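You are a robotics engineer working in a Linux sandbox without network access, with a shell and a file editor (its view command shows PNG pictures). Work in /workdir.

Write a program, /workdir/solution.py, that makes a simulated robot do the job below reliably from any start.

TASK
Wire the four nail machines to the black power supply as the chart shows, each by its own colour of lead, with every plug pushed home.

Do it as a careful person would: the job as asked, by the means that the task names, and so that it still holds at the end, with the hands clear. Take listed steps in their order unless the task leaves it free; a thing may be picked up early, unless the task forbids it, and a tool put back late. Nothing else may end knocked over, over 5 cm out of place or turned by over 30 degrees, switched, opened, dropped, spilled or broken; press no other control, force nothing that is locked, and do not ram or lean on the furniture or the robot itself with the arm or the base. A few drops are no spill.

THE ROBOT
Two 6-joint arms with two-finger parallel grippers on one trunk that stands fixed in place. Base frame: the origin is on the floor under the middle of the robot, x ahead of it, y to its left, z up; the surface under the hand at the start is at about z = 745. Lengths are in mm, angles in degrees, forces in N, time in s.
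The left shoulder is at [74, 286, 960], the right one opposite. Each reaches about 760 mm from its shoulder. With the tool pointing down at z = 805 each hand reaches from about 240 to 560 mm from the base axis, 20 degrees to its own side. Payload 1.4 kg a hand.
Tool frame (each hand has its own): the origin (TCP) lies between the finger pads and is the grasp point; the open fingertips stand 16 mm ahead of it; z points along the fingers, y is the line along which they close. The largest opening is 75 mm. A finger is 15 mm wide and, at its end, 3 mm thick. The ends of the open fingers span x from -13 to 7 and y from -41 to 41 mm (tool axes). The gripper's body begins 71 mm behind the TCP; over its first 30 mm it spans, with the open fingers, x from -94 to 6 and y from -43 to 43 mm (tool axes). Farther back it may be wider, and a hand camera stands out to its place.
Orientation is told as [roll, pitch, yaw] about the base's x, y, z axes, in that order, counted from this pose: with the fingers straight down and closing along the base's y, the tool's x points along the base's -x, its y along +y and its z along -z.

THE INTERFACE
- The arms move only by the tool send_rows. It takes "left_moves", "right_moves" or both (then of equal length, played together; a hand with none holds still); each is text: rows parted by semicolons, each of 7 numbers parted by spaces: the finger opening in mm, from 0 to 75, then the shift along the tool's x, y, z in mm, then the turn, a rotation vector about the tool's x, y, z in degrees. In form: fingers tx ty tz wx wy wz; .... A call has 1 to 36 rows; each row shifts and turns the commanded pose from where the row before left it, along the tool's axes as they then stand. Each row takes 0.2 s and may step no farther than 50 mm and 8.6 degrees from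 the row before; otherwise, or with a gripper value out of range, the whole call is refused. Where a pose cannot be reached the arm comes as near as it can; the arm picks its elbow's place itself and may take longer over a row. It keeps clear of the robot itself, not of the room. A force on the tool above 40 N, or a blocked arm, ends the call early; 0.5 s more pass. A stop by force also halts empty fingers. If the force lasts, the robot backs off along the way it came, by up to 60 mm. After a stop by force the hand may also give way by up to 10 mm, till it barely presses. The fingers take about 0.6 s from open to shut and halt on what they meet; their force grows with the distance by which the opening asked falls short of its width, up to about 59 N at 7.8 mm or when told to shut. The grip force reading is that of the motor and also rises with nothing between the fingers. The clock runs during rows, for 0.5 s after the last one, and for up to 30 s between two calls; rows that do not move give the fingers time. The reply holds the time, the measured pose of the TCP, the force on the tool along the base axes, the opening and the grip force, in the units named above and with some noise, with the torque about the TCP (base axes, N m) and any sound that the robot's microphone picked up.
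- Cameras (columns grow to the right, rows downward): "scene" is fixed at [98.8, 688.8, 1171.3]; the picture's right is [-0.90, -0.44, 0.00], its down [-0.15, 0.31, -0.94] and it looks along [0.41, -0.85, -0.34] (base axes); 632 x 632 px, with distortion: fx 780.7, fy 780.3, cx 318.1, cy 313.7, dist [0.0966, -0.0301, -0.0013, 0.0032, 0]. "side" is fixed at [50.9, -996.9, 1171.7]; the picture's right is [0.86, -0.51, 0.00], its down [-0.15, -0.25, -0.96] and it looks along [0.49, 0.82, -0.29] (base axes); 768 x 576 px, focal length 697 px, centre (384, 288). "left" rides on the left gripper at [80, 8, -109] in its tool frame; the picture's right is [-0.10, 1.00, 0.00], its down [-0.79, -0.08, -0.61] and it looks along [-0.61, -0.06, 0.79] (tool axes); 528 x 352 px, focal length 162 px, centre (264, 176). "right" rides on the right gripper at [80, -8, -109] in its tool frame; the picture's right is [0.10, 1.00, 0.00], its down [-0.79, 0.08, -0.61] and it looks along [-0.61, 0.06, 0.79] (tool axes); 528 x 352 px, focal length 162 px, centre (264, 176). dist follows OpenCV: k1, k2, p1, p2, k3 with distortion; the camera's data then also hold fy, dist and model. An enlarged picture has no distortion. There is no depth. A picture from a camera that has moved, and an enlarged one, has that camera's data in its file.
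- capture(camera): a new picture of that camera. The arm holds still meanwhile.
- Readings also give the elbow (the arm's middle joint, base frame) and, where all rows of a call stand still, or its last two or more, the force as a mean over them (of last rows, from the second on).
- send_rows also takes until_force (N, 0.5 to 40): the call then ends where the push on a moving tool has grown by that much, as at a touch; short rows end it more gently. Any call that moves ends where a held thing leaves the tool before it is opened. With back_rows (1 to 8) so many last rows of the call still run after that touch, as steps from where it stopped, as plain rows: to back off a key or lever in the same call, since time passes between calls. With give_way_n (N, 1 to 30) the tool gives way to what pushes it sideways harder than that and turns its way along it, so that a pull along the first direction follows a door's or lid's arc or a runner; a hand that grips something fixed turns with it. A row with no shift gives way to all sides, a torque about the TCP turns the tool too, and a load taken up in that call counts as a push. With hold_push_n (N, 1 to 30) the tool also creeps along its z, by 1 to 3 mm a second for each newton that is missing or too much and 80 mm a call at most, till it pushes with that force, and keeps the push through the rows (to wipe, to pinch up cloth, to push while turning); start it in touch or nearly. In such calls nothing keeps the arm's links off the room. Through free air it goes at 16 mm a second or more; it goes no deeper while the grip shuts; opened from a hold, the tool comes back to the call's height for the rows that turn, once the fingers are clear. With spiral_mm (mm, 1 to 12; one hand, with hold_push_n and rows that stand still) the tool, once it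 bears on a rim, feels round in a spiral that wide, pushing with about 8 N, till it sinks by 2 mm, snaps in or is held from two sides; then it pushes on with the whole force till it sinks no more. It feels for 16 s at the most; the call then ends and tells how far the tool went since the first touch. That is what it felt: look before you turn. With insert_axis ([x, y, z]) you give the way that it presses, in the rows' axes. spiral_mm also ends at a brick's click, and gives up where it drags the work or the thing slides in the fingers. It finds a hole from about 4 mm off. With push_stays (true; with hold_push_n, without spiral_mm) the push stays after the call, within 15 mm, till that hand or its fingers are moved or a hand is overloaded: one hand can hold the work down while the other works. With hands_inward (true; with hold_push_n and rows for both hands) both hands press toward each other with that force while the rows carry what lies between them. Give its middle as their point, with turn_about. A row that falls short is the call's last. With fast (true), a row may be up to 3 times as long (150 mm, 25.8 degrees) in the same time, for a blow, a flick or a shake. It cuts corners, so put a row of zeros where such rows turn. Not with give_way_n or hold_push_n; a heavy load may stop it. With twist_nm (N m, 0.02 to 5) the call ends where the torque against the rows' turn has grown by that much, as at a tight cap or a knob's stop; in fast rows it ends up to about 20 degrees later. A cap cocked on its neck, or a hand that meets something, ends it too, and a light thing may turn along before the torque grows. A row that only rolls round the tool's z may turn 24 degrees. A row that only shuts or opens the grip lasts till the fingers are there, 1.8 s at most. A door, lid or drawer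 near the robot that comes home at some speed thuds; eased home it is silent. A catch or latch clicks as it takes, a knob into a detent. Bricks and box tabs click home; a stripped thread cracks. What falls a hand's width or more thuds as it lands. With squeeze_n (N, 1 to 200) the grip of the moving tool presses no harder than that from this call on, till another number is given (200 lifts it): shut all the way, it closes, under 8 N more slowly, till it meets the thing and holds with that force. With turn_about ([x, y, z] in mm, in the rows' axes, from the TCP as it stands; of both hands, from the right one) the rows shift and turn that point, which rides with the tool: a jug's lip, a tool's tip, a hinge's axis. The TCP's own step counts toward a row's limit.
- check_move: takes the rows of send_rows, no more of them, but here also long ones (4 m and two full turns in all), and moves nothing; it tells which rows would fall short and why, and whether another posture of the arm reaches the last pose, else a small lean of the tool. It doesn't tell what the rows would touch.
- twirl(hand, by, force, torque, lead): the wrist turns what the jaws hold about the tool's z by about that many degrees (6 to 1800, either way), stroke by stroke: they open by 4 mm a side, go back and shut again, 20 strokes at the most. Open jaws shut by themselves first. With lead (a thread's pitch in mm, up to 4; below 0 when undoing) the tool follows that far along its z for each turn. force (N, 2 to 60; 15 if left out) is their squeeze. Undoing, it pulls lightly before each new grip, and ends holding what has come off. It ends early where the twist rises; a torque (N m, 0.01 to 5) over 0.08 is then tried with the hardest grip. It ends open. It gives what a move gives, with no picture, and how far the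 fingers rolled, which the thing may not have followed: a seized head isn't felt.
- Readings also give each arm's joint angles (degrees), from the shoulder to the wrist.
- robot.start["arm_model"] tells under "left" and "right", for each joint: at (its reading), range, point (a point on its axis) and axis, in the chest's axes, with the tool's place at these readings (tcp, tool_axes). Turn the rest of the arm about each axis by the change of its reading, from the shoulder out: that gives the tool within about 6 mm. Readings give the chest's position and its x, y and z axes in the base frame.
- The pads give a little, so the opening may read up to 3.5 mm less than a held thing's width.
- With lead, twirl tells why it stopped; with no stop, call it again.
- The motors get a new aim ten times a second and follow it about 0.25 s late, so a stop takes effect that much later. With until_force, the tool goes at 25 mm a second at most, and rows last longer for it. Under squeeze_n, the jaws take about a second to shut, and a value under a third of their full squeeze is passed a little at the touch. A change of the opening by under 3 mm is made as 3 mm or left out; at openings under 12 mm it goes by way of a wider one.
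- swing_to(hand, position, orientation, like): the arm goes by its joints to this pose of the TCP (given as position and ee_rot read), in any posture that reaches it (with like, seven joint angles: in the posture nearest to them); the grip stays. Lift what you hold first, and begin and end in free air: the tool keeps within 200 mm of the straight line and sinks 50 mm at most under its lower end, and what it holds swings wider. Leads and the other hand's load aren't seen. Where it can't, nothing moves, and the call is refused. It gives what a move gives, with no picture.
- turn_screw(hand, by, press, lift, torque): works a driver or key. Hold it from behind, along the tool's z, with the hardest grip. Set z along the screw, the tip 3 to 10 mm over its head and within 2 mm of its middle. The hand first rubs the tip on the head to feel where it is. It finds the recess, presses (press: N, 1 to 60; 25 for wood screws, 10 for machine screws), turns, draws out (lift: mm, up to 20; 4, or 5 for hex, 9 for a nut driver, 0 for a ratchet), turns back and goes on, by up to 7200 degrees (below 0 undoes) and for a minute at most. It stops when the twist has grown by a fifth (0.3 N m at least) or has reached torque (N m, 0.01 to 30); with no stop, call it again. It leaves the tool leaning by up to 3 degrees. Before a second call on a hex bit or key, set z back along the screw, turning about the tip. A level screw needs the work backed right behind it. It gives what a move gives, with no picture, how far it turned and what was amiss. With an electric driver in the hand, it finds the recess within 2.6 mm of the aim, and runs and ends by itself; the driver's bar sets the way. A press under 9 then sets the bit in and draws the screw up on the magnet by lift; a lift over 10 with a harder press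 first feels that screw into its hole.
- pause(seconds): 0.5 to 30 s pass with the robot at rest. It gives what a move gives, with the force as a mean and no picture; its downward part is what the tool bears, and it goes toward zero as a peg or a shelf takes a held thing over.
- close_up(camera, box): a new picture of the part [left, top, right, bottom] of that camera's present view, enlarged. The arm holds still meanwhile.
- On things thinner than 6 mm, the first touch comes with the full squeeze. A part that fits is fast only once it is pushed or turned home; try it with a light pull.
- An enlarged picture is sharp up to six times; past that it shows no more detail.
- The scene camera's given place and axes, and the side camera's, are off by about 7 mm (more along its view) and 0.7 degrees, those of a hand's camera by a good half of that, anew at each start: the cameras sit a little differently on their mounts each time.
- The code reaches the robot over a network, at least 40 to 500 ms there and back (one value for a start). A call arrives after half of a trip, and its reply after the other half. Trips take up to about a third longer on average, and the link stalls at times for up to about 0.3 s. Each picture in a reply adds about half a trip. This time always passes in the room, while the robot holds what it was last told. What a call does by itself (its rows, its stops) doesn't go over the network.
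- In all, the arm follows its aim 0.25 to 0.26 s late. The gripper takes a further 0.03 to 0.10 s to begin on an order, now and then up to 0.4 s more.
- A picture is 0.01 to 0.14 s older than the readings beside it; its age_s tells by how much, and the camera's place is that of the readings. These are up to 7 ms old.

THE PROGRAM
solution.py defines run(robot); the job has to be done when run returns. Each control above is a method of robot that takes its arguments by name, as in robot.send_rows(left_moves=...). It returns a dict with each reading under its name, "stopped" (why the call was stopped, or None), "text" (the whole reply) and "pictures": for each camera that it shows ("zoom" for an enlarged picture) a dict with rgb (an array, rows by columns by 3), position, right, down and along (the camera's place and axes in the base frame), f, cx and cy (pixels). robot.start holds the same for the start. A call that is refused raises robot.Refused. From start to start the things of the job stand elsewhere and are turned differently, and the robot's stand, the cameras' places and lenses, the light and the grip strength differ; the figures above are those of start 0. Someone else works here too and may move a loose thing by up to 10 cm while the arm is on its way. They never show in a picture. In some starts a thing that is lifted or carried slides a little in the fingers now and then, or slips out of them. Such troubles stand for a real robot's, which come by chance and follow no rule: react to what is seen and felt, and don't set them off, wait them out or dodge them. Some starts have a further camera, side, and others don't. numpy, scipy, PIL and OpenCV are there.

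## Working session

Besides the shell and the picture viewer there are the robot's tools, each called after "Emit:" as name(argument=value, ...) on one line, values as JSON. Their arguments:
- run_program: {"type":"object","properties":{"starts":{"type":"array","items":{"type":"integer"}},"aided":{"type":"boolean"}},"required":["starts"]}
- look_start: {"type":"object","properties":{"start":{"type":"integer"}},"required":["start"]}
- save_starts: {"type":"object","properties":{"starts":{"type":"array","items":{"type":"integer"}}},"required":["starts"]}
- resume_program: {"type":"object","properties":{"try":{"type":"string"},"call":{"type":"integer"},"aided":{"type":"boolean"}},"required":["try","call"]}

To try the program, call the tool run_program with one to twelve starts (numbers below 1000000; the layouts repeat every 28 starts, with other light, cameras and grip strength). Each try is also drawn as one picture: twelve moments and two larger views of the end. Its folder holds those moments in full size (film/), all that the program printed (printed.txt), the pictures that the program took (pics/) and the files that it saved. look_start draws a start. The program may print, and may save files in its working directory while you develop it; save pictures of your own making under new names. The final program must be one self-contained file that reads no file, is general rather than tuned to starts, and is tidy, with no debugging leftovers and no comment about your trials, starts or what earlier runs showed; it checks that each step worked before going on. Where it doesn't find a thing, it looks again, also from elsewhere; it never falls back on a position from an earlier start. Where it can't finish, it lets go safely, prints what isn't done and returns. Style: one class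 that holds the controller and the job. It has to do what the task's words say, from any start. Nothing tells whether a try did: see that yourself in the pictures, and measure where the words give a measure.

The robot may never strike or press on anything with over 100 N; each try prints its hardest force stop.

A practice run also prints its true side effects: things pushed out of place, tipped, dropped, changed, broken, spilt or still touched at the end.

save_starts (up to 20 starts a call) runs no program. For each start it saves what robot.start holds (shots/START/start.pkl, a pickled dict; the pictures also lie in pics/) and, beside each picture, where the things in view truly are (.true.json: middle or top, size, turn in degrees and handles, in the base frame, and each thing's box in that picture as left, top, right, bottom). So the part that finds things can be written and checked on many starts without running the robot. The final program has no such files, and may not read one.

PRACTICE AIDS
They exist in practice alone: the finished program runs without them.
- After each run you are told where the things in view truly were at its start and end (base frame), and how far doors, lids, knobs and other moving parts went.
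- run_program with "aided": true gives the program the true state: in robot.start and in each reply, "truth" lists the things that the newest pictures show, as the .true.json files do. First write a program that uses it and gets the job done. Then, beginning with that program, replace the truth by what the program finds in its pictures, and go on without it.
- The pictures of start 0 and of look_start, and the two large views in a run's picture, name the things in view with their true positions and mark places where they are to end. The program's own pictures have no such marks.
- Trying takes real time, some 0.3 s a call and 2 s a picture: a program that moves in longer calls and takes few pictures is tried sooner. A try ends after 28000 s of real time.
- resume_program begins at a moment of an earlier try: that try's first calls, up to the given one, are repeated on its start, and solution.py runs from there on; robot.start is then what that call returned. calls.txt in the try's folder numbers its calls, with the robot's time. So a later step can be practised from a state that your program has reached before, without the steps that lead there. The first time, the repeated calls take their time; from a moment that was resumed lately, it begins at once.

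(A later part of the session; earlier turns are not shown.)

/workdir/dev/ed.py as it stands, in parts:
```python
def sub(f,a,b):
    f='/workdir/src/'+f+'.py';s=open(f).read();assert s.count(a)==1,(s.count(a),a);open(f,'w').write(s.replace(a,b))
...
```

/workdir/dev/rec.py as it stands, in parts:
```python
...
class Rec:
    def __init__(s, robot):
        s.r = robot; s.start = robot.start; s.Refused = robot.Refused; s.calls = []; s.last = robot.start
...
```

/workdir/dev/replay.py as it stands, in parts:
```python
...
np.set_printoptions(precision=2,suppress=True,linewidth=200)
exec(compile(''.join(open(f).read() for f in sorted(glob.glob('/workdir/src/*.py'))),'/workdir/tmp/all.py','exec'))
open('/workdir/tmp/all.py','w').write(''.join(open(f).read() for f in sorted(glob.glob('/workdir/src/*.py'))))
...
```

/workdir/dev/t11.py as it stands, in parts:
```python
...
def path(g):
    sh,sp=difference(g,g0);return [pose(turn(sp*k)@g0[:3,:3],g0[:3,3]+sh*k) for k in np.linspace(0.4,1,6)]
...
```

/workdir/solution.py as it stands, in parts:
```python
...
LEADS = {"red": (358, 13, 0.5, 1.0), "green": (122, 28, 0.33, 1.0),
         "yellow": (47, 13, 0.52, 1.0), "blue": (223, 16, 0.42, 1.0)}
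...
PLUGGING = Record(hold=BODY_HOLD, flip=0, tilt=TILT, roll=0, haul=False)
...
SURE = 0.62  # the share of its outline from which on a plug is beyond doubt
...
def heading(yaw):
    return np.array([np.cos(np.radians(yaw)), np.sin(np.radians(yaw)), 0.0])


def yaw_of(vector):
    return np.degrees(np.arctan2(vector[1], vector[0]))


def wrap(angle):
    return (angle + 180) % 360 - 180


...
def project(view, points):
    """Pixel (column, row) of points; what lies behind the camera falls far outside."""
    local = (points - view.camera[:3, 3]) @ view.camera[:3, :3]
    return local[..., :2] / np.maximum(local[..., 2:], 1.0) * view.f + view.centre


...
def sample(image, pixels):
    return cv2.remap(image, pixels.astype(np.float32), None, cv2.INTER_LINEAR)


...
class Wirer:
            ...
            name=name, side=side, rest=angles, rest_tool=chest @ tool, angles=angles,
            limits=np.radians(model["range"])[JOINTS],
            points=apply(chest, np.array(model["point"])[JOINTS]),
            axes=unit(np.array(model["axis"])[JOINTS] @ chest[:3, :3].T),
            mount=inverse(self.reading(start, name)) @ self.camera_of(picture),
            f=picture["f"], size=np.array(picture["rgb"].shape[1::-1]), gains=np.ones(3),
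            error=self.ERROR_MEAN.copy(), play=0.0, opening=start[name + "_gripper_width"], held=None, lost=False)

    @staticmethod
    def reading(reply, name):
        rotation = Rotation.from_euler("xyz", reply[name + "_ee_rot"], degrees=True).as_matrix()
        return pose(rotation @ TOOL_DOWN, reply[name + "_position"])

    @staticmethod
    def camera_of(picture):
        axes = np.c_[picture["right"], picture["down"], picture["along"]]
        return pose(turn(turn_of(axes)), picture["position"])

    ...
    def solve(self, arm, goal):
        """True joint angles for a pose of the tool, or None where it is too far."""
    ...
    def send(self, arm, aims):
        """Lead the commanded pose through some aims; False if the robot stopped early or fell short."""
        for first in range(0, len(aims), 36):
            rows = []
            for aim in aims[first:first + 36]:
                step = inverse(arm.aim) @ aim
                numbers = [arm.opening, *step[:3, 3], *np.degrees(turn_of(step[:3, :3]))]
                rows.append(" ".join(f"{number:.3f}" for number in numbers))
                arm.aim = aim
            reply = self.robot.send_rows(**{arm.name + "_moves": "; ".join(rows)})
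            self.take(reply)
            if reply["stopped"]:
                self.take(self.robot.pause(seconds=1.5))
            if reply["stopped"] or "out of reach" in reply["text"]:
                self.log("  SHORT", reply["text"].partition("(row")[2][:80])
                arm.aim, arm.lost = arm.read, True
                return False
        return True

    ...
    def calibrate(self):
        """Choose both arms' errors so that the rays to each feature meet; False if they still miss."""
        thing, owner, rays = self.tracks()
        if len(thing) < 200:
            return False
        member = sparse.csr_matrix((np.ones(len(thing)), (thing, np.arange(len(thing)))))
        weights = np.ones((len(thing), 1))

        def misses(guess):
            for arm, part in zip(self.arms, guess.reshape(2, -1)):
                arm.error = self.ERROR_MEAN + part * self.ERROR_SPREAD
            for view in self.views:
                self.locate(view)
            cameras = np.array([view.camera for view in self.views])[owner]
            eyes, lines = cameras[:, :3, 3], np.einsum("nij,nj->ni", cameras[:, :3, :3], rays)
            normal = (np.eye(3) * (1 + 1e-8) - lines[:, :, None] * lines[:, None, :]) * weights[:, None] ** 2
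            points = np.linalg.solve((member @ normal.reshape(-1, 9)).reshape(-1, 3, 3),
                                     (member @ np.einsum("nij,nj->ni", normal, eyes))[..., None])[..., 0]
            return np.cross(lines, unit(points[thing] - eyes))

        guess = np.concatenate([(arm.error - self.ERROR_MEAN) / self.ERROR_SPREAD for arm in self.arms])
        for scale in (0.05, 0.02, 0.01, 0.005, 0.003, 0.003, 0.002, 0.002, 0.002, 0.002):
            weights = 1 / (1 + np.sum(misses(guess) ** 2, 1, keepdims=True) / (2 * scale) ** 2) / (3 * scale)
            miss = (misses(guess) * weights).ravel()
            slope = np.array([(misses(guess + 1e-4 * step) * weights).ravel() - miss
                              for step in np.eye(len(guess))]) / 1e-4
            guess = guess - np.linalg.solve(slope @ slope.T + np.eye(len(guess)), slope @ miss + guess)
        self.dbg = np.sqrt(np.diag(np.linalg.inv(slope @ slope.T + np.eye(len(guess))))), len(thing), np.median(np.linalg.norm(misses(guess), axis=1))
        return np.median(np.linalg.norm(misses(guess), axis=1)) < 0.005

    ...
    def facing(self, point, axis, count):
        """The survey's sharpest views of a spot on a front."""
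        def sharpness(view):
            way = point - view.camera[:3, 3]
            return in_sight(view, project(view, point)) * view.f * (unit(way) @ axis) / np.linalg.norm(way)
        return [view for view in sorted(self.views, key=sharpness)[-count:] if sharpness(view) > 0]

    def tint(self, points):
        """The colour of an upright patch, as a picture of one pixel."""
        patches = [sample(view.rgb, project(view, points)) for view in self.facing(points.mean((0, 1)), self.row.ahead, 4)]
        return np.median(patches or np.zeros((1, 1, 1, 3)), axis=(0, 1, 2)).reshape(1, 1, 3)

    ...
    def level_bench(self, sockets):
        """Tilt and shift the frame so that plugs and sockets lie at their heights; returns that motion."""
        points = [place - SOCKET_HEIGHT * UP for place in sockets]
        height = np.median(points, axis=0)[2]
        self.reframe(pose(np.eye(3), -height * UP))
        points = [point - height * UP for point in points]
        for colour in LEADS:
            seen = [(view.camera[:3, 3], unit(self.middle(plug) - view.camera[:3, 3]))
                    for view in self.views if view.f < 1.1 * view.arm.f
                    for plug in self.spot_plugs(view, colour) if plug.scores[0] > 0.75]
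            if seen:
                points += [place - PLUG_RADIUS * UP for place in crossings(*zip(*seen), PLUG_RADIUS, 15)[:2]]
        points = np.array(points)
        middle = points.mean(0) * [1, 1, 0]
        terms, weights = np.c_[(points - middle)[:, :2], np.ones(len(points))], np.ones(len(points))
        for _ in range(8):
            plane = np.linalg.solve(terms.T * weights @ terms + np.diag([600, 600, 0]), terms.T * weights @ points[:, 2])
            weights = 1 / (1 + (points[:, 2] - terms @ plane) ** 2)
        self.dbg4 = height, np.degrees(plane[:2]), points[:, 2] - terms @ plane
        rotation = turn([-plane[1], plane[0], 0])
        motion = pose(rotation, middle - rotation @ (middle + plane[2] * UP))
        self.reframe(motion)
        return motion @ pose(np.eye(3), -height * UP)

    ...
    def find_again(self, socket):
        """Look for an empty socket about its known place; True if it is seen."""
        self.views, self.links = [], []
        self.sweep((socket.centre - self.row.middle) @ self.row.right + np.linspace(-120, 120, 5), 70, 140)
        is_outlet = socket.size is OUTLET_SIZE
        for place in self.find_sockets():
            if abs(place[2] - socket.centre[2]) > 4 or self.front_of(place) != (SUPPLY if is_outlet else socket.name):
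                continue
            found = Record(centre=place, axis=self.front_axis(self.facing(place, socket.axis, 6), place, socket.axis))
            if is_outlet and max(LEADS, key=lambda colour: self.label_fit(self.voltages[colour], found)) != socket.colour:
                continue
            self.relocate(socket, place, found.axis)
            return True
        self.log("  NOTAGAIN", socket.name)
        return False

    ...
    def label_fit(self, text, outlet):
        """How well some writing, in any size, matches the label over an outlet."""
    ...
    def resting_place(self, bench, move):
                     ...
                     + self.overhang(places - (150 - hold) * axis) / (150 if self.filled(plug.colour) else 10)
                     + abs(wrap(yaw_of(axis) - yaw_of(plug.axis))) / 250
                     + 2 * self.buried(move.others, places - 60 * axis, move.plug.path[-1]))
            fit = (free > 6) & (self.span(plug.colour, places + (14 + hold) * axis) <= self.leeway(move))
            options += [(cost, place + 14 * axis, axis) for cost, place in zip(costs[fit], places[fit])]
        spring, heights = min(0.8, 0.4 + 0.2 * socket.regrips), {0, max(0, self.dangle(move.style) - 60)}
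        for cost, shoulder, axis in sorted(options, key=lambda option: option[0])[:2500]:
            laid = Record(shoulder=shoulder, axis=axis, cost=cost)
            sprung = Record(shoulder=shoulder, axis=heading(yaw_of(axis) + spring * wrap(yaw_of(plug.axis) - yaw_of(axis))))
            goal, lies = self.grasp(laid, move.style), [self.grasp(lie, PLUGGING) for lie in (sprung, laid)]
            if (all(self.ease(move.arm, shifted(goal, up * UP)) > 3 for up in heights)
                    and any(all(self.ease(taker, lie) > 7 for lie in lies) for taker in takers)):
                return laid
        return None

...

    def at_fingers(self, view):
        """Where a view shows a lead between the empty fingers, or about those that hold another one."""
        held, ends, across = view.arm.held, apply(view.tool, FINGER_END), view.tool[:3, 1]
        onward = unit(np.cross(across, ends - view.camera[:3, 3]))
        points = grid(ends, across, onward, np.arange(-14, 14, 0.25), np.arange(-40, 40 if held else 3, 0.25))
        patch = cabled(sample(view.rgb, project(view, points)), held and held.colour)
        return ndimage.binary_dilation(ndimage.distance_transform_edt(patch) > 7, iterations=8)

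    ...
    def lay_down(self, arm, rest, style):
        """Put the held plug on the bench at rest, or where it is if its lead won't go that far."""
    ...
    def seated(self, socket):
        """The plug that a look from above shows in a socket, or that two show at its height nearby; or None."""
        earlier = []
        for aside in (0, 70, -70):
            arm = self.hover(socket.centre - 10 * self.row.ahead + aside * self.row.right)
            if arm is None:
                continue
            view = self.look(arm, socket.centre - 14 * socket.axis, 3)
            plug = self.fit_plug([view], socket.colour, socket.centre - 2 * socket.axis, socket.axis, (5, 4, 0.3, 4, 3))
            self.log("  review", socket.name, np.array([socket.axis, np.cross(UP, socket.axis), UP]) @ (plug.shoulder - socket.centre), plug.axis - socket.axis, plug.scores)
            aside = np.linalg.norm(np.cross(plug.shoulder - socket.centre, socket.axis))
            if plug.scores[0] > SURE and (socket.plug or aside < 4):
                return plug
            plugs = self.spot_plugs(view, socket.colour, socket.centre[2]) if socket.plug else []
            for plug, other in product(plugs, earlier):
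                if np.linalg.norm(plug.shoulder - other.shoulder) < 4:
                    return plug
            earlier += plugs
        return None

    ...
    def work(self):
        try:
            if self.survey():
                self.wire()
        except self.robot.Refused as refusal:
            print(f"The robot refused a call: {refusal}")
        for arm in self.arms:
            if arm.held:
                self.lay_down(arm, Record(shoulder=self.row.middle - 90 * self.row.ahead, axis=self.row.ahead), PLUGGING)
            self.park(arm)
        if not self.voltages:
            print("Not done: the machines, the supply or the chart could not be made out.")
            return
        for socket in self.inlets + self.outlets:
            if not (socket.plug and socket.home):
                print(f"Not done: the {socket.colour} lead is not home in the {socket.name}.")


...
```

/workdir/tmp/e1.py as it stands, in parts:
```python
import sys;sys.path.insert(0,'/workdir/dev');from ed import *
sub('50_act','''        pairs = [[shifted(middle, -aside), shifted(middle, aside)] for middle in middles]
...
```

```bash
cd /workdir && cat > dev/strip.py <<'E'
"""src/*.py -> solution.py without the debug statements"""
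import ast, glob, re
text = ''.join(open(f).read() for f in sorted(glob.glob('/workdir/src/*.py')))
lines = text.split('\n'); drop = set()
for n in ast.walk(ast.parse(text)):
    dbg = (isinstance(n, ast.Expr) and isinstance(n.value, ast.Call) and ast.unparse(n.value.func) in ('self.log', 'log', 'self.ck')
           or isinstance(n, ast.Assign) and ast.unparse(n.targets[0]).startswith('self.dbg')
           or isinstance(n, ast.FunctionDef) and n.name == 'offs')
    if dbg: drop |= set(range(n.lineno - 1, n.end_lineno))
out = '\n'.join(l.rstrip() for i, l in enumerate(lines) if i not in drop)
out = re.sub(r'\n+(    # ---- )', r'\n\n\1', out)
out = re.sub(r'\n{3,}(    )', r'\n\n\1', out)
out = re.sub(r'\n{4,}', '\n\n\n', out).rstrip('\n') + '\n'
open('/workdir/solution.py', 'w').write(out)
tree = ast.parse(out)
for i, l in enumerate(out.split('\n'), 1):
    if len(l) > 120: print('long', i, len(l), l.strip()[:70])
loads = {n.id for n in ast.walk(tree) if isinstance(n, ast.Name) and isinstance(n.ctx, ast.Load)}
attrs = {n.attr for n in ast.walk(tree) if isinstance(n, ast.Attribute) and isinstance(n.ctx, ast.Load)}
for n in tree.body:
    names = [a.asname or a.name for a in n.names] if isinstance(n, (ast.Import, ast.ImportFrom)) else [n.name] if isinstance(n, ast.FunctionDef) else [m.id for t in getattr(n, 'targets', []) for m in ast.walk(t) if isinstance(m, ast.Name)]
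    for m in names:
        if m not in loads and m != 'run': print('unused global', m)
for f in ast.walk(tree):
    if isinstance(f, ast.ClassDef):
        for m in f.body:
            if isinstance(m, ast.FunctionDef) and m.name not in attrs and m.name != '__init__': print('unused method', m.name)
    if isinstance(f, ast.FunctionDef):
        ld = {n.id for n in ast.walk(f) if isinstance(n, ast.Name) and isinstance(n.ctx, ast.Load)}
        st = {n.id for n in ast.walk(f) if isinstance(n, ast.Name) and isinstance(n.ctx, ast.Store)} | {a.arg for a in f.args.args}
        for m in st - ld - {'_', 'self'}: print('unused local', f.name, m)
        if 'self' in st and 'self' not in ld: print('could be static', f.name)
    if isinstance(f, ast.Call) and ast.unparse(f.func) == 'Record':
        for k in f.keywords:
            if k.arg and k.arg not in attrs: print('unused field', k.arg)
print(len(out.split('\n')), 'lines')
E
cat > build.sh <<'E'
#!/bin/bash
cd /workdir; if [ -z "$1" ]; then python3 dev/strip.py; else cat src/*.py dev/rec.py dev/$1.py > solution.py; fi; python3 -m py_compile solution.py
E
./build.sh; cat dev/ed.py; grep -n "log\b\|dbg\|ck(" solution.py | cut -c1-140
```

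```text
long 706 123 patches = [sample(view.rgb, project(view, points)) for view in self.fa
long 745 121 plane = np.linalg.solve(terms.T * weights @ terms + np.diag([600, 600,
long 797 122 if is_outlet and max(LEADS, key=lambda colour: self.label_fit(self.vol
long 1252 124 sprung = Record(shoulder=shoulder, axis=heading(yaw_of(axis) + spring 
long 1659 121 self.lay_down(arm, Record(shoulder=self.row.middle - 90 * self.row.ahe
could be static at_fingers
1671 lines
def sub(f,a,b):
    f='/workdir/src/'+f+'.py';s=open(f).read();assert s.count(a)==1,(s.count(a),a);open(f,'w').write(s.replace(a,b))
def span(f,a,b,new):
    f='/workdir/src/'+f+'.py';s=open(f).read();i=s.index(a);j=s.index(b,i+1) if b else len(s);open(f,'w').write(s[:i]+new+s[j:])
294:            slope = np.vstack([np.cross(axes, tool[:3, 3] - points).T, 200 * axes.T])
508:        mask = in_sight(view, np.dstack([columns, rows])).astype(np.uint8)
655:        tones = np.log(patch / 100 + 0.15)
656:        layers = (np.dstack([tones, np.sum(tones ** 2, 2), np.ones(clear.shape)]) * clear[..., None]).astype(np.float32)
724:                steps = np.diff(np.log(sample(view.rgb, pixels) + 20.0), axis=0) * (clear[1:] & clear[:-1])[..., None]
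824:        paints = [np.dstack([strength(view.rgb, paint) for paint in LEADS.values()]) for view in views]
920:            loop = np.vstack([hull, hull[:1]])
1414:    def pick(self, move):
1638:            if (in_doubt and not self.review(self.filled(move.plug.colour))) or not self.pick(move):
```

```bash
cd /workdir && cat > tmp/e.py <<'E'
import sys; sys.path.insert(0,'/workdir/dev')
from ed import *
sub('20_survey','''        patches = [sample(view.rgb, project(view, points)) for view in self.facing(points.mean((0, 1)), self.row.ahead, 4)]
''','''        views = self.facing(points.mean((0, 1)), self.row.ahead, 4)
        patches = [sample(view.rgb, project(view, points)) for view in views]
''')
sub('20_survey','''            plane = np.linalg.solve(terms.T * weights @ terms + np.diag([600, 600, 0]), terms.T * weights @ points[:, 2])
''','''            weighted = terms.T * weights
            plane = np.linalg.solve(weighted @ terms + np.diag([600, 600, 0]), weighted @ points[:, 2])
''')
sub('20_survey','''            if is_outlet and max(LEADS, key=lambda colour: self.label_fit(self.voltages[colour], found)) != socket.colour:
''','''            if is_outlet and max(LEADS, key=lambda lead: self.label_fit(self.voltages[lead], found)) != socket.colour:
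''')
sub('40_plan','''            sprung = Record(shoulder=shoulder, axis=heading(yaw_of(axis) + spring * wrap(yaw_of(plug.axis) - yaw_of(axis))))
''','''            recoil = spring * wrap(yaw_of(plug.axis) - yaw_of(axis))
            sprung = Record(shoulder=shoulder, axis=heading(yaw_of(axis) + recoil))
''')
sub('50_act','''                self.lay_down(arm, Record(shoulder=self.row.middle - 90 * self.row.ahead, axis=self.row.ahead), PLUGGING)
''','''                rest = Record(shoulder=self.row.middle - 90 * self.row.ahead, axis=self.row.ahead)
                self.lay_down(arm, rest, PLUGGING)
''')
sub('50_act','''    def at_fingers(self, view):''','''    @staticmethod
    def at_fingers(view):''')
sub('50_act','''            aside = np.linalg.norm(np.cross(plug.shoulder - socket.centre, socket.axis))
            if plug.scores[0] > SURE and (socket.plug or aside < 4):
''','''            in_line = np.linalg.norm(np.cross(plug.shoulder - socket.centre, socket.axis)) < 4
            if plug.scores[0] > SURE and (socket.plug or in_line):
''')
E
python3 tmp/e.py && ./build.sh && grep -n "#" solution.py | cut -c1-150 && cp solution.py tmp/final_030.py && cp -r src tmp/src_030
```

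```text
1676 lines
17:JOINTS = [0, 1, 3, 4, 5, 6]  # the readings that belong to real joints
18:STIFFNESS = np.array([70e3, 70e3, 70e3, 9e3, 9e3, 9e3])  # of the joints, N mm a radian
19:MOUNT = (146, 416, 833, 893)  # the slab that carries the arms: its front, half its width, bottom and top
21:APRON = 210.0  # a lead that is laid down farther than this from the machines may slide off the bench
22:TETHER = 500.0  # how far apart a lead's plugs may be without it pulling taut
24:# Paints: hue, its tolerance, least and greatest saturation.
31:# A plug is measured from its shoulder, where the metal barrel leaves the body.
34:BODY = ((0.0, 6.0), (-28.0, 6.0))  # (place along the axis, radius)
37:SOCKET_RADII = (3.2, 5.4, 8.8, 11.5)  # hole, gap, metal ring, surrounding face
38:# Blocks behind a socket: half their width, from and to which depth, height.
43:TILT = 35.0  # lean of the hand that keeps its body off the machines
45:FINGER_END = np.array([-0.5, 0.0, 16.0])  # the middle of the fingers' ends, in tool axes
46:BODY_HOLD = -13.0  # where along a plug the fingers' ends take it
47:# Grips: where along the lead, whether the hand faces against it, and its leans. Only the first can push a plug in.
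48:# The others lift a plug to a better place, or haul it out over the bench by its cable.
54:SURE = 0.62  # the share of its outline from which on a plug is beyond doubt
55:STRAIN = 16.0  # the hand trails its command by more than this only where something holds it back
56:FLEX = 0.33  # mm by which the arm bends for each newton without the motors reading it
57:# Balls (x, y, z, radius) in tool axes that cover the fingers, the gripper's body, the wrist and the camera.
226:    # What an arm's readings miss: six joint zeros, the camera's shift and turn on its mount,
227:    # the sag of the shoulder and of two wrist joints per mm of lever, and the first joint's play.
243:    # ---- arm model
347:    # ---- motion
478:    # ---- pictures and self-calibration
574:    # ---- the station
653:        crown = np.clip(-4 * reach[:, None] / np.maximum(radius, 1) - 1.5, 0, 1) * zones[2]  # catches the light
820:    # ---- the chart
909:    # ---- plugs
1044:    # ---- choosing the next plug
1343:    # ---- handling a plug
1610:    # ---- the job
```

Emit:
run_program(starts=[28090,59284,93277,126206,221743,252040,336211,420380,532045,644102,756327,924384])

```text
start 28090: the program ran to its end; ended at 1435 s after 903 calls; force stops 0; side effects: none; picture: runs/030_start28090/film.png
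truly, at the start (base frame, mm): red lead middle [394.0, -345.0, 747.0]; red plug middle [343.0, -182.0, 751.0], turned 156.0 degrees; red plug middle [385.0, -199.0, 751.0], turned -19.0 degrees; green lead middle [373.0, 55.0, 747.0]; green plug middle [335.0, -110.0, 751.0], turned 134.0 degrees; green plug middle [380.0, -114.0, 751.0], turned 172.0 degrees; yellow lead middle [435.0, 139.0, 748.0]; yellow plug middle [419.0, -17.0, 751.0], turned -18.0 degrees; yellow plug middle [461.0, -32.0, 751.0], turned 156.0 degrees; blue lead middle [316.0, -438.0, 747.0]; blue plug middle [307.0, -268.0, 751.0], turned 170.0 degrees; blue plug middle [352.0, -272.0, 751.0], turned -1.0 degrees; dust fan middle [524.0, 69.0, 779.0], turned -88.0 degrees; wax warmer middle [538.0, -321.0, 796.0], turned -88.0 degrees; nail drill middle [519.0, 219.0, 791.0], turned -88.0 degrees; brush cleaner middle [543.0, -471.0, 797.0], turned -88.0 degrees
truly, at the end (base frame, mm): red lead middle [379.0, -42.0, 758.0]; red plug middle [455.0, 204.0, 779.0], turned 101.0 degrees; red plug middle [534.0, -187.0, 779.0], turned -67.0 degrees; green lead middle [348.0, -75.0, 755.0]; green plug middle [533.0, -146.0, 779.0], turned 95.0 degrees; green plug middle [466.0, 67.0, 778.0], turned -129.0 degrees; yellow lead middle [396.0, -169.0, 765.0]; yellow plug middle [479.0, -323.0, 779.0], turned -89.0 degrees; yellow plug middle [532.0, -104.0, 779.0], turned -88.0 degrees; blue lead middle [380.0, -265.0, 758.0]; blue plug middle [530.0, -62.0, 779.0], turned -87.0 degrees; blue plug middle [485.0, -473.0, 779.0], turned -79.0 degrees; brush cleaner middle [544.0, -471.0, 797.0], turned -88.0 degrees; wax warmer middle [539.0, -321.0, 796.0], turned -88.0 degrees; nail drill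 middle [513.0, 215.0, 791.0], turned -80.0 degrees; gel polish bottle middle [363.0, -742.0, 780.0], turned -88.0 degrees

start 59284: the program ran to its end; ended at 1135 s after 842 calls; force stops 0; side effects: none; picture: runs/030_start59284/film.png
truly, at the start (base frame, mm): red lead middle [415.0, -272.0, 747.0]; red plug middle [412.0, -130.0, 751.0], turned -149.0 degrees; red plug middle [449.0, -105.0, 751.0], turned 36.0 degrees; green lead middle [252.0, 141.0, 747.0]; green plug middle [306.0, -20.0, 751.0], turned -154.0 degrees; green plug middle [347.0, 0.0, 751.0], turned -155.0 degrees; yellow lead middle [342.0, 266.0, 747.0]; yellow plug middle [352.0, 96.0, 751.0], turned 16.0 degrees; yellow plug middle [396.0, 105.0, 751.0], turned -177.0 degrees; blue lead middle [347.0, -249.0, 747.0]; blue plug middle [310.0, -108.0, 751.0], turned -143.0 degrees; blue plug middle [344.0, -79.0, 751.0], turned 45.0 degrees; dust fan middle [489.0, 175.0, 779.0], turned -88.0 degrees; wax warmer middle [503.0, -215.0, 796.0], turned -88.0 degrees; nail drill middle [484.0, 325.0, 791.0], turned -88.0 degrees; brush cleaner middle [508.0, -365.0, 797.0], turned -88.0 degrees
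truly, at the end (base frame, mm): red lead middle [346.0, 110.0, 762.0]; red plug middle [500.0, -84.0, 779.0], turned -82.0 degrees; red plug middle [423.0, 323.0, 780.0], turned -93.0 degrees; green lead middle [308.0, 42.0, 756.0]; green plug middle [498.0, -42.0, 779.0], turned -93.0 degrees; green plug middle [429.0, 173.0, 779.0], turned -88.0 degrees; yellow lead middle [314.0, -83.0, 758.0]; yellow plug middle [444.0, -217.0, 779.0], turned -104.0 degrees; yellow plug middle [496.0, 0.0, 779.0], turned -106.0 degrees; blue lead middle [344.0, -153.0, 756.0]; blue plug middle [494.0, 41.0, 779.0], turned 54.0 degrees; blue plug middle [448.0, -367.0, 779.0], turned 45.0 degrees; brush cleaner middle [508.0, -365.0, 797.0], turned -88.0 degrees; gel polish bottle middle [327.0, -636.0, 780.0], turned -88.0 degrees; nail drill middle [482.0, 325.0, 791.0], turned -88.0 degrees; gel polish bottle middle [392.0, -634.0, 780.0], turned -88.0 degrees

start 93277: the program ran to its end; ended at 1455 s after 981 calls; force stops 0; side effects: none; picture: runs/030_start93277/film.png
truly, at the start (base frame, mm): red lead middle [394.0, -161.0, 748.0]; red plug middle [398.0, 8.0, 751.0], turned -5.0 degrees; red plug middle [441.0, 3.0, 751.0], turned -6.0 degrees; green lead middle [349.0, 265.0, 747.0]; green plug middle [336.0, 96.0, 751.0], turned 143.0 degrees; green plug middle [381.0, 98.0, 751.0], turned -176.0 degrees; yellow lead middle [459.0, 224.0, 747.0]; yellow plug middle [467.0, 62.0, 751.0], turned 0.0 degrees; yellow plug middle [512.0, 60.0, 751.0], turned 174.0 degrees; blue lead middle [449.0, -284.0, 747.0]; blue plug middle [414.0, -119.0, 751.0], turned 171.0 degrees; blue plug middle [462.0, -114.0, 751.0], turned 12.0 degrees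; dust fan middle [560.0, 175.0, 779.0], turned -88.0 degrees; wax warmer middle [573.0, -215.0, 796.0], turned -88.0 degrees; nail drill middle [554.0, 325.0, 791.0], turned -88.0 degrees; brush cleaner middle [579.0, -365.0, 797.0], turned -88.0 degrees
truly, at the end (base frame, mm): red lead middle [432.0, 63.0, 761.0]; red plug middle [496.0, 322.0, 779.0], turned -84.0 degrees; red plug middle [570.0, -82.0, 779.0], turned -82.0 degrees; green lead middle [397.0, 93.0, 759.0]; green plug middle [568.0, -40.0, 779.0], turned 135.0 degrees; green plug middle [501.0, 173.0, 779.0], turned -123.0 degrees; yellow lead middle [458.0, -30.0, 763.0]; yellow plug middle [567.0, 2.0, 779.0], turned -145.0 degrees; yellow plug middle [515.0, -217.0, 779.0], turned -88.0 degrees; blue lead middle [439.0, -111.0, 761.0]; blue plug middle [566.0, 44.0, 779.0], turned -82.0 degrees; blue plug middle [520.0, -366.0, 779.0], turned -75.0 degrees; gel polish bottle middle [398.0, -636.0, 780.0], turned -88.0 degrees; gel polish bottle middle [463.0, -634.0, 780.0], turned -88.0 degrees; nail drill middle [555.0, 325.0, 791.0], turned -88.0 degrees; brush cleaner middle [579.0, -365.0, 797.0], turned -88.0 degrees

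start 126206: the program ran to its end; ended at 1070 s after 787 calls; force stops 0; side effects: none; picture: runs/030_start126206/film.png
truly, at the start (base frame, mm): red lead middle [460.0, -166.0, 747.0]; red plug middle [418.0, -8.0, 751.0], turned -160.0 degrees; red plug middle [460.0, 7.0, 751.0], turned 22.0 degrees; green lead middle [313.0, 220.0, 747.0]; green plug middle [364.0, 58.0, 751.0], turned -155.0 degrees; green plug middle [405.0, 77.0, 751.0], turned -155.0 degrees; yellow lead middle [448.0, 304.0, 747.0]; yellow plug middle [429.0, 143.0, 751.0], turned -11.0 degrees; yellow plug middle [473.0, 133.0, 751.0], turned 164.0 degrees; blue lead middle [386.0, -241.0, 747.0]; blue plug middle [352.0, -75.0, 751.0], turned 178.0 degrees; blue plug middle [396.0, -72.0, 751.0], turned 14.0 degrees; dust fan middle [560.0, 246.0, 779.0], turned -88.0 degrees; wax warmer middle [573.0, -144.0, 796.0], turned -88.0 degrees; nail drill middle [555.0, 395.0, 791.0], turned -88.0 degrees; brush cleaner middle [579.0, -294.0, 797.0], turned -88.0 degrees
truly, at the end (base frame, mm): red lead middle [410.0, 172.0, 767.0]; red plug middle [570.0, -12.0, 779.0], turned -41.0 degrees; red plug middle [496.0, 393.0, 779.0], turned -88.0 degrees; green lead middle [379.0, 110.0, 756.0]; green plug middle [569.0, 30.0, 779.0], turned -91.0 degrees; green plug middle [500.0, 243.0, 779.0], turned -95.0 degrees; yellow lead middle [434.0, 22.0, 759.0]; yellow plug middle [567.0, 72.0, 779.0], turned 111.0 degrees; yellow plug middle [515.0, -146.0, 779.0], turned 95.0 degrees; blue lead middle [414.0, -88.0, 756.0]; blue plug middle [565.0, 113.0, 778.0], turned -81.0 degrees; blue plug middle [519.0, -296.0, 779.0], turned -41.0 degrees; gel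 polish bottle middle [398.0, -566.0, 780.0], turned -88.0 degrees; gel polish bottle middle [463.0, -563.0, 780.0], turned -88.0 degrees; gel polish bottle middle [400.0, -631.0, 780.0], turned -88.0 degrees; nail drill middle [555.0, 396.0, 791.0], turned -88.0 degrees

start 221743: the program ran to its end; ended at 1077 s after 790 calls; force stops 0; side effects: none; picture: runs/030_start221743/film.png
truly, at the start (base frame, mm): red lead middle [293.0, -188.0, 747.0]; red plug middle [361.0, -32.0, 751.0], turned -31.0 degrees; red plug middle [399.0, -55.0, 751.0], turned -31.0 degrees; green lead middle [325.0, 228.0, 747.0]; green plug middle [308.0, 59.0, 751.0], turned 145.0 degrees; green plug middle [353.0, 60.0, 751.0], turned 179.0 degrees; yellow lead middle [408.0, 211.0, 747.0]; yellow plug middle [386.0, 50.0, 751.0], turned -10.0 degrees; yellow plug middle [430.0, 40.0, 751.0], turned 167.0 degrees; blue lead middle [417.0, -302.0, 747.0]; blue plug middle [400.0, -156.0, 751.0], turned -153.0 degrees; blue plug middle [438.0, -133.0, 751.0], turned 36.0 degrees; wax warmer middle [538.0, -250.0, 796.0], turned -88.0 degrees; dust fan middle [524.0, 140.0, 779.0], turned -88.0 degrees; brush cleaner middle [543.0, -400.0, 797.0], turned -88.0 degrees; nail drill middle [519.0, 289.0, 791.0], turned -88.0 degrees
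truly, at the end (base frame, mm): red lead middle [376.0, 46.0, 759.0]; red plug middle [459.0, 287.0, 779.0], turned -93.0 degrees; red plug middle [535.0, -119.0, 779.0], turned -79.0 degrees; green lead middle [344.0, 1.0, 756.0]; green plug middle [534.0, -77.0, 779.0], turned 98.0 degrees; green plug middle [465.0, 138.0, 779.0], turned -113.0 degrees; yellow lead middle [383.0, -89.0, 759.0]; yellow plug middle [532.0, -35.0, 779.0], turned 115.0 degrees; yellow plug middle [480.0, -252.0, 779.0], turned -91.0 degrees; blue lead middle [382.0, -180.0, 757.0]; blue plug middle [530.0, 7.0, 779.0], turned -63.0 degrees; blue plug middle [484.0, -402.0, 779.0], turned 86.0 degrees; brush cleaner middle [544.0, -400.0, 797.0], turned -88.0 degrees; gel polish bottle middle [363.0, -672.0, 780.0], turned -88.0 degrees; nail drill middle [518.0, 289.0, 791.0], turned -88.0 degrees; gel polish bottle middle [428.0, -669.0, 780.0], turned -88.0 degrees

start 252040: the program ran to its end; ended at 1070 s after 852 calls; force stops 0; side effects: none; picture: runs/030_start252040/film.png
truly, at the start (base frame, mm): red lead middle [441.0, -282.0, 747.0]; red plug middle [395.0, -118.0, 751.0], turned -172.0 degrees; red plug middle [439.0, -111.0, 751.0], turned 13.0 degrees; green lead middle [294.0, 248.0, 747.0]; green plug middle [298.0, 78.0, 751.0], turned 144.0 degrees; green plug middle [342.0, 85.0, 751.0], turned -173.0 degrees; yellow lead middle [364.0, 105.0, 747.0]; yellow plug middle [341.0, -61.0, 751.0], turned 42.0 degrees; yellow plug middle [376.0, -33.0, 751.0], turned -146.0 degrees; blue lead middle [375.0, -376.0, 747.0]; blue plug middle [326.0, -234.0, 751.0], turned -144.0 degrees; blue plug middle [361.0, -205.0, 751.0],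 turned 44.0 degrees; wax warmer middle [538.0, -250.0, 796.0], turned -88.0 degrees; dust fan middle [524.0, 140.0, 779.0], turned -88.0 degrees; brush cleaner middle [543.0, -400.0, 797.0], turned -88.0 degrees; nail drill middle [519.0, 290.0, 791.0], turned -88.0 degrees
truly, at the end (base frame, mm): red lead middle [372.0, 65.0, 767.0]; red plug middle [456.0, 287.0, 780.0], turned -87.0 degrees; red plug middle [535.0, -119.0, 779.0], turned -74.0 degrees; green lead middle [343.0, 4.0, 755.0]; green plug middle [533.0, -77.0, 779.0], turned -144.0 degrees; green plug middle [464.0, 138.0, 779.0], turned -114.0 degrees; yellow lead middle [367.0, -86.0, 760.0]; yellow plug middle [478.0, -252.0, 779.0], turned -86.0 degrees; yellow plug middle [532.0, -35.0, 779.0], turned -148.0 degrees; blue lead middle [382.0, -183.0, 758.0]; blue plug middle [530.0, 7.0, 779.0], turned 89.0 degrees; blue plug middle [485.0, -402.0, 779.0], turned 84.0 degrees; brush cleaner middle [544.0, -400.0, 797.0], turned -88.0 degrees; gel polish bottle middle [363.0, -671.0, 780.0], turned -88.0 degrees; nail drill middle [516.0, 289.0, 791.0], turned -88.0 degrees; gel polish bottle middle [428.0, -669.0, 780.0], turned -88.0 degrees

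start 336211: the program ran to its end; ended at 1128 s after 728 calls; force stops 0; side effects: none; picture: runs/030_start336211/film.png
truly, at the start (base frame, mm): red lead middle [366.0, -197.0, 747.0]; red plug middle [299.0, -40.0, 751.0], turned -168.0 degrees; red plug middle [342.0, -31.0, 751.0], turned 16.0 degrees; green lead middle [345.0, 203.0, 747.0]; green plug middle [256.0, 58.0, 751.0], turned -14.0 degrees; green plug middle [297.0, 40.0, 751.0], turned 154.0 degrees; yellow lead middle [282.0, 254.0, 749.0]; yellow plug middle [354.0, 99.0, 751.0], turned 27.0 degrees; yellow plug middle [382.0, 122.0, 751.0], turned -141.0 degrees; blue lead middle [354.0, -268.0, 749.0]; blue plug middle [366.0, -114.0, 751.0], turned -168.0 degrees; blue plug middle [409.0, -104.0, 751.0], turned 17.0 degrees; dust fan middle [489.0, 175.0, 779.0], turned -88.0 degrees; wax warmer middle [503.0, -215.0, 796.0], turned -88.0 degrees; nail drill middle [484.0, 325.0, 791.0], turned -88.0 degrees; brush cleaner middle [508.0, -365.0, 797.0], turned -88.0 degrees
truly, at the end (base frame, mm): red lead middle [337.0, 92.0, 760.0]; red plug middle [422.0, 323.0, 779.0], turned -93.0 degrees; red plug middle [500.0, -83.0, 779.0], turned -21.0 degrees; green lead middle [309.0, 41.0, 757.0]; green plug middle [498.0, -41.0, 778.0], turned -110.0 degrees; green plug middle [429.0, 172.0, 779.0], turned -94.0 degrees; yellow lead middle [313.0, -92.0, 756.0]; yellow plug middle [444.0, -215.0, 779.0], turned 95.0 degrees; yellow plug middle [497.0, 1.0, 779.0], turned 95.0 degrees; blue lead middle [375.0, -159.0, 760.0]; blue plug middle [448.0, -366.0, 779.0], turned -61.0 degrees; blue plug middle [495.0, 43.0, 779.0], turned 89.0 degrees; nail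 drill middle [482.0, 325.0, 791.0], turned -88.0 degrees; gel polish bottle middle [327.0, -636.0, 780.0], turned -88.0 degrees; brush cleaner middle [507.0, -364.0, 797.0], turned -88.0 degrees; gel polish bottle middle [392.0, -634.0, 780.0], turned -88.0 degrees

start 420380: the program ran to its end; ended at 1041 s after 705 calls; force stops 0; side effects: none; picture: runs/030_start420380/film.png
truly, at the start (base frame, mm): red lead middle [431.0, -312.0, 747.0]; red plug middle [353.0, -161.0, 751.0], turned -160.0 degrees; red plug middle [395.0, -145.0, 751.0], turned 33.0 degrees; green lead middle [378.0, 121.0, 749.0]; green plug middle [288.0, -25.0, 751.0], turned 154.0 degrees; green plug middle [332.0, -42.0, 751.0], turned 160.0 degrees; yellow lead middle [416.0, 152.0, 749.0]; yellow plug middle [409.0, -19.0, 751.0], turned 177.0 degrees; yellow plug middle [456.0, -11.0, 751.0], turned -178.0 degrees; blue lead middle [352.0, -411.0, 747.0]; blue plug middle [314.0, -245.0, 751.0], turned 179.0 degrees; blue plug middle [359.0, -241.0, 751.0], turned 15.0 degrees; wax warmer middle [538.0, -321.0, 796.0], turned -88.0 degrees; dust fan middle [524.0, 69.0, 779.0], turned -88.0 degrees; brush cleaner middle [543.0, -471.0, 797.0], turned -88.0 degrees; nail drill middle [519.0, 219.0, 791.0], turned -88.0 degrees
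truly, at the end (base frame, mm): red lead middle [378.0, -26.0, 767.0]; red plug middle [460.0, 217.0, 779.0], turned -88.0 degrees; red plug middle [534.0, -189.0, 779.0], turned -29.0 degrees; green lead middle [346.0, -75.0, 756.0]; green plug middle [533.0, -147.0, 779.0], turned 98.0 degrees; green plug middle [466.0, 67.0, 779.0], turned -94.0 degrees; yellow lead middle [348.0, -195.0, 757.0]; yellow plug middle [480.0, -323.0, 779.0], turned 100.0 degrees; yellow plug middle [531.0, -105.0, 779.0], turned 97.0 degrees; blue lead middle [406.0, -234.0, 767.0]; blue plug middle [530.0, -63.0, 779.0], turned -86.0 degrees; blue plug middle [481.0, -466.0, 779.0], turned -87.0 degrees; brush cleaner middle [540.0, -469.0, 797.0], turned -92.0 degrees; wax warmer middle [539.0, -321.0, 796.0], turned -88.0 degrees; nail drill middle [519.0, 219.0, 791.0], turned -88.0 degrees; gel polish bottle middle [363.0, -742.0, 780.0], turned -88.0 degrees

start 532045: the program ran to its end; ended at 1134 s after 708 calls; force stops 0; side effects: none; picture: runs/030_start532045/film.png
truly, at the start (base frame, mm): red lead middle [419.0, -260.0, 747.0]; red plug middle [380.0, -95.0, 751.0], turned -177.0 degrees; red plug middle [424.0, -90.0, 751.0], turned 10.0 degrees; green lead middle [259.0, 297.0, 746.0]; green plug middle [299.0, 131.0, 751.0], turned -159.0 degrees; green plug middle [338.0, 147.0, 751.0], turned -162.0 degrees; yellow lead middle [383.0, 155.0, 747.0]; yellow plug middle [321.0, -3.0, 751.0], turned -9.0 degrees; yellow plug middle [365.0, -13.0, 751.0], turned 158.0 degrees; blue lead middle [260.0, -287.0, 731.0]; blue plug middle [291.0, -121.0, 751.0], turned -25.0 degrees; blue plug middle [333.0, -140.0, 751.0], turned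 -24.0 degrees; dust fan middle [524.0, 140.0, 779.0], turned -88.0 degrees; wax warmer middle [538.0, -250.0, 796.0], turned -88.0 degrees; nail drill middle [519.0, 289.0, 791.0], turned -88.0 degrees; brush cleaner middle [543.0, -400.0, 797.0], turned -88.0 degrees
truly, at the end (base frame, mm): red lead middle [369.0, 62.0, 759.0]; red plug middle [459.0, 287.0, 779.0], turned -81.0 degrees; red plug middle [535.0, -119.0, 779.0], turned -28.0 degrees; green lead middle [344.0, 3.0, 757.0]; green plug middle [533.0, -78.0, 779.0], turned -96.0 degrees; green plug middle [466.0, 137.0, 779.0], turned -93.0 degrees; yellow lead middle [350.0, -113.0, 758.0]; yellow plug middle [479.0, -252.0, 779.0], turned -96.0 degrees; yellow plug middle [531.0, -36.0, 779.0], turned -145.0 degrees; blue lead middle [378.0, -194.0, 759.0]; blue plug middle [528.0, 6.0, 779.0], turned -86.0 degrees; blue plug middle [484.0, -402.0, 779.0], turned -89.0 degrees; brush cleaner middle [543.0, -400.0, 797.0], turned -88.0 degrees; gel polish bottle middle [363.0, -672.0, 780.0], turned -88.0 degrees; nail drill middle [519.0, 290.0, 791.0], turned -88.0 degrees; gel polish bottle middle [428.0, -669.0, 780.0], turned -88.0 degrees

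start 644102: the program ran to its end; ended at 1058 s after 794 calls; force stops 0; side effects: none; picture: runs/030_start644102/film.png
truly, at the start (base frame, mm): red lead middle [336.0, -174.0, 749.0]; red plug middle [369.0, -9.0, 751.0], turned 160.0 degrees; red plug middle [411.0, -23.0, 751.0], turned -18.0 degrees; green lead middle [366.0, 259.0, 749.0]; green plug middle [316.0, 127.0, 751.0], turned -172.0 degrees; green plug middle [351.0, 69.0, 751.0], turned 165.0 degrees; yellow lead middle [399.0, 314.0, 748.0]; yellow plug middle [386.0, 144.0, 752.0], turned -38.0 degrees; yellow plug middle [430.0, 148.0, 751.0], turned 14.0 degrees; blue lead middle [394.0, -363.0, 747.0]; blue plug middle [310.0, -215.0, 751.0], turned -164.0 degrees; blue plug middle [352.0, -198.0, 751.0], turned 26.0 degrees; wax warmer middle [538.0, -179.0, 796.0], turned -88.0 degrees; dust fan middle [524.0, 210.0, 779.0], turned -88.0 degrees; nail drill middle [519.0, 360.0, 791.0], turned -88.0 degrees; brush cleaner middle [543.0, -329.0, 797.0], turned -88.0 degrees
truly, at the end (base frame, mm): red lead middle [366.0, 135.0, 757.0]; red plug middle [460.0, 358.0, 779.0], turned -84.0 degrees; red plug middle [534.0, -46.0, 779.0], turned -41.0 degrees; green lead middle [381.0, 75.0, 761.0]; green plug middle [533.0, -4.0, 779.0], turned -96.0 degrees; green plug middle [465.0, 207.0, 779.0], turned 105.0 degrees; yellow lead middle [420.0, 27.0, 760.0]; yellow plug middle [480.0, -181.0, 779.0], turned 94.0 degrees; yellow plug middle [532.0, 38.0, 779.0], turned -145.0 degrees; blue lead middle [379.0, -120.0, 756.0]; blue plug middle [530.0, 79.0, 779.0], turned 90.0 degrees; blue plug middle [483.0, -331.0, 779.0], turned -88.0 degrees; gel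 polish bottle middle [363.0, -601.0, 780.0], turned -88.0 degrees; nail drill middle [519.0, 360.0, 791.0], turned -88.0 degrees; gel polish bottle middle [428.0, -598.0, 780.0], turned -88.0 degrees; gel polish bottle middle [365.0, -666.0, 780.0], turned -88.0 degrees

start 756327: the program ran to its end; ended at 1125 s after 887 calls; force stops 0; side effects: none; picture: runs/030_start756327/film.png
truly, at the start (base frame, mm): red lead middle [434.0, -234.0, 774.0]; red plug middle [361.0, -100.0, 751.0], turned -149.0 degrees; red plug middle [395.0, -72.0, 751.0], turned 41.0 degrees; green lead middle [215.0, 220.0, 738.0]; green plug middle [288.0, 67.0, 751.0], turned -144.0 degrees; green plug middle [324.0, 94.0, 751.0], turned -145.0 degrees; yellow lead middle [369.0, 314.0, 747.0]; yellow plug middle [369.0, 144.0, 751.0], turned 12.0 degrees; yellow plug middle [413.0, 150.0, 751.0], turned 180.0 degrees; blue lead middle [348.0, -186.0, 747.0]; blue plug middle [278.0, -31.0, 751.0], turned -168.0 degrees; blue plug middle [321.0, -18.0, 751.0], turned 21.0 degrees; wax warmer middle [503.0, -144.0, 796.0], turned -88.0 degrees; dust fan middle [489.0, 246.0, 779.0], turned -88.0 degrees; nail drill middle [484.0, 396.0, 791.0], turned -88.0 degrees; brush cleaner middle [508.0, -294.0, 797.0], turned -88.0 degrees
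truly, at the end (base frame, mm): red lead middle [377.0, 124.0, 768.0]; red plug middle [424.0, 393.0, 779.0], turned 97.0 degrees; red plug middle [500.0, -13.0, 779.0], turned 93.0 degrees; green lead middle [308.0, 102.0, 755.0]; green plug middle [497.0, 29.0, 778.0], turned -91.0 degrees; green plug middle [426.0, 244.0, 778.0], turned -89.0 degrees; yellow lead middle [330.0, -14.0, 762.0]; yellow plug middle [495.0, 71.0, 779.0], turned 118.0 degrees; yellow plug middle [444.0, -146.0, 779.0], turned -87.0 degrees; blue lead middle [372.0, -60.0, 762.0]; blue plug middle [494.0, 113.0, 779.0], turned -86.0 degrees; blue plug middle [447.0, -295.0, 779.0], turned -76.0 degrees; gel polish bottle middle [327.0, -565.0, 780.0], turned -88.0 degrees; gel polish bottle middle [392.0, -563.0, 780.0], turned -88.0 degrees; nail drill middle [484.0, 396.0, 791.0], turned -88.0 degrees; gel polish bottle middle [330.0, -630.0, 780.0], turned -88.0 degrees

start 924384: the program ran to its end; ended at 1572 s after 975 calls; force stops 0; side effects: none; picture: runs/030_start924384/film.png
truly, at the start (base frame, mm): red lead middle [407.0, -270.0, 747.0]; red plug middle [403.0, -108.0, 751.0], turned -172.0 degrees; red plug middle [447.0, -102.0, 751.0], turned 10.0 degrees; green lead middle [248.0, 133.0, 747.0]; green plug middle [269.0, -36.0, 751.0], turned 178.0 degrees; green plug middle [312.0, -24.0, 751.0], turned -165.0 degrees; yellow lead middle [388.0, 231.0, 747.0]; yellow plug middle [363.0, 75.0, 751.0], turned -18.0 degrees; yellow plug middle [405.0, 59.0, 751.0], turned 155.0 degrees; blue lead middle [263.0, -317.0, 747.0]; blue plug middle [273.0, -147.0, 751.0], turned 165.0 degrees; blue plug middle [317.0, -155.0, 751.0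], turned -5.0 degrees; wax warmer middle [503.0, -215.0, 796.0], turned -88.0 degrees; dust fan middle [489.0, 175.0, 779.0], turned -88.0 degrees; brush cleaner middle [508.0, -365.0, 797.0], turned -88.0 degrees; power supply middle [621.0, -15.0, 779.0], turned -88.0 degrees
truly, at the end (base frame, mm): red lead middle [367.0, 75.0, 765.0]; red plug middle [499.0, -83.0, 779.0], turned 77.0 degrees; red plug middle [422.0, 322.0, 780.0], turned -94.0 degrees; green lead middle [307.0, 41.0, 755.0]; green plug middle [497.0, -41.0, 778.0], turned -100.0 degrees; green plug middle [428.0, 173.0, 779.0], turned -141.0 degrees; yellow lead middle [357.0, -66.0, 766.0]; yellow plug middle [444.0, -215.0, 779.0], turned 91.0 degrees; yellow plug middle [494.0, 1.0, 779.0], turned 129.0 degrees; blue lead middle [341.0, -149.0, 758.0]; blue plug middle [494.0, 43.0, 779.0], turned -86.0 degrees; blue plug middle [446.0, -366.0, 779.0], turned -52.0 degrees; nail drill middle [482.0, 325.0, 791.0], turned -88.0 degrees; gel polish bottle middle [327.0, -636.0, 780.0], turned -88.0 degrees; gel polish bottle middle [392.0, -634.0, 780.0], turned -88.0 degrees; brush cleaner middle [506.0, -365.0, 797.0], turned -88.0 degrees
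```

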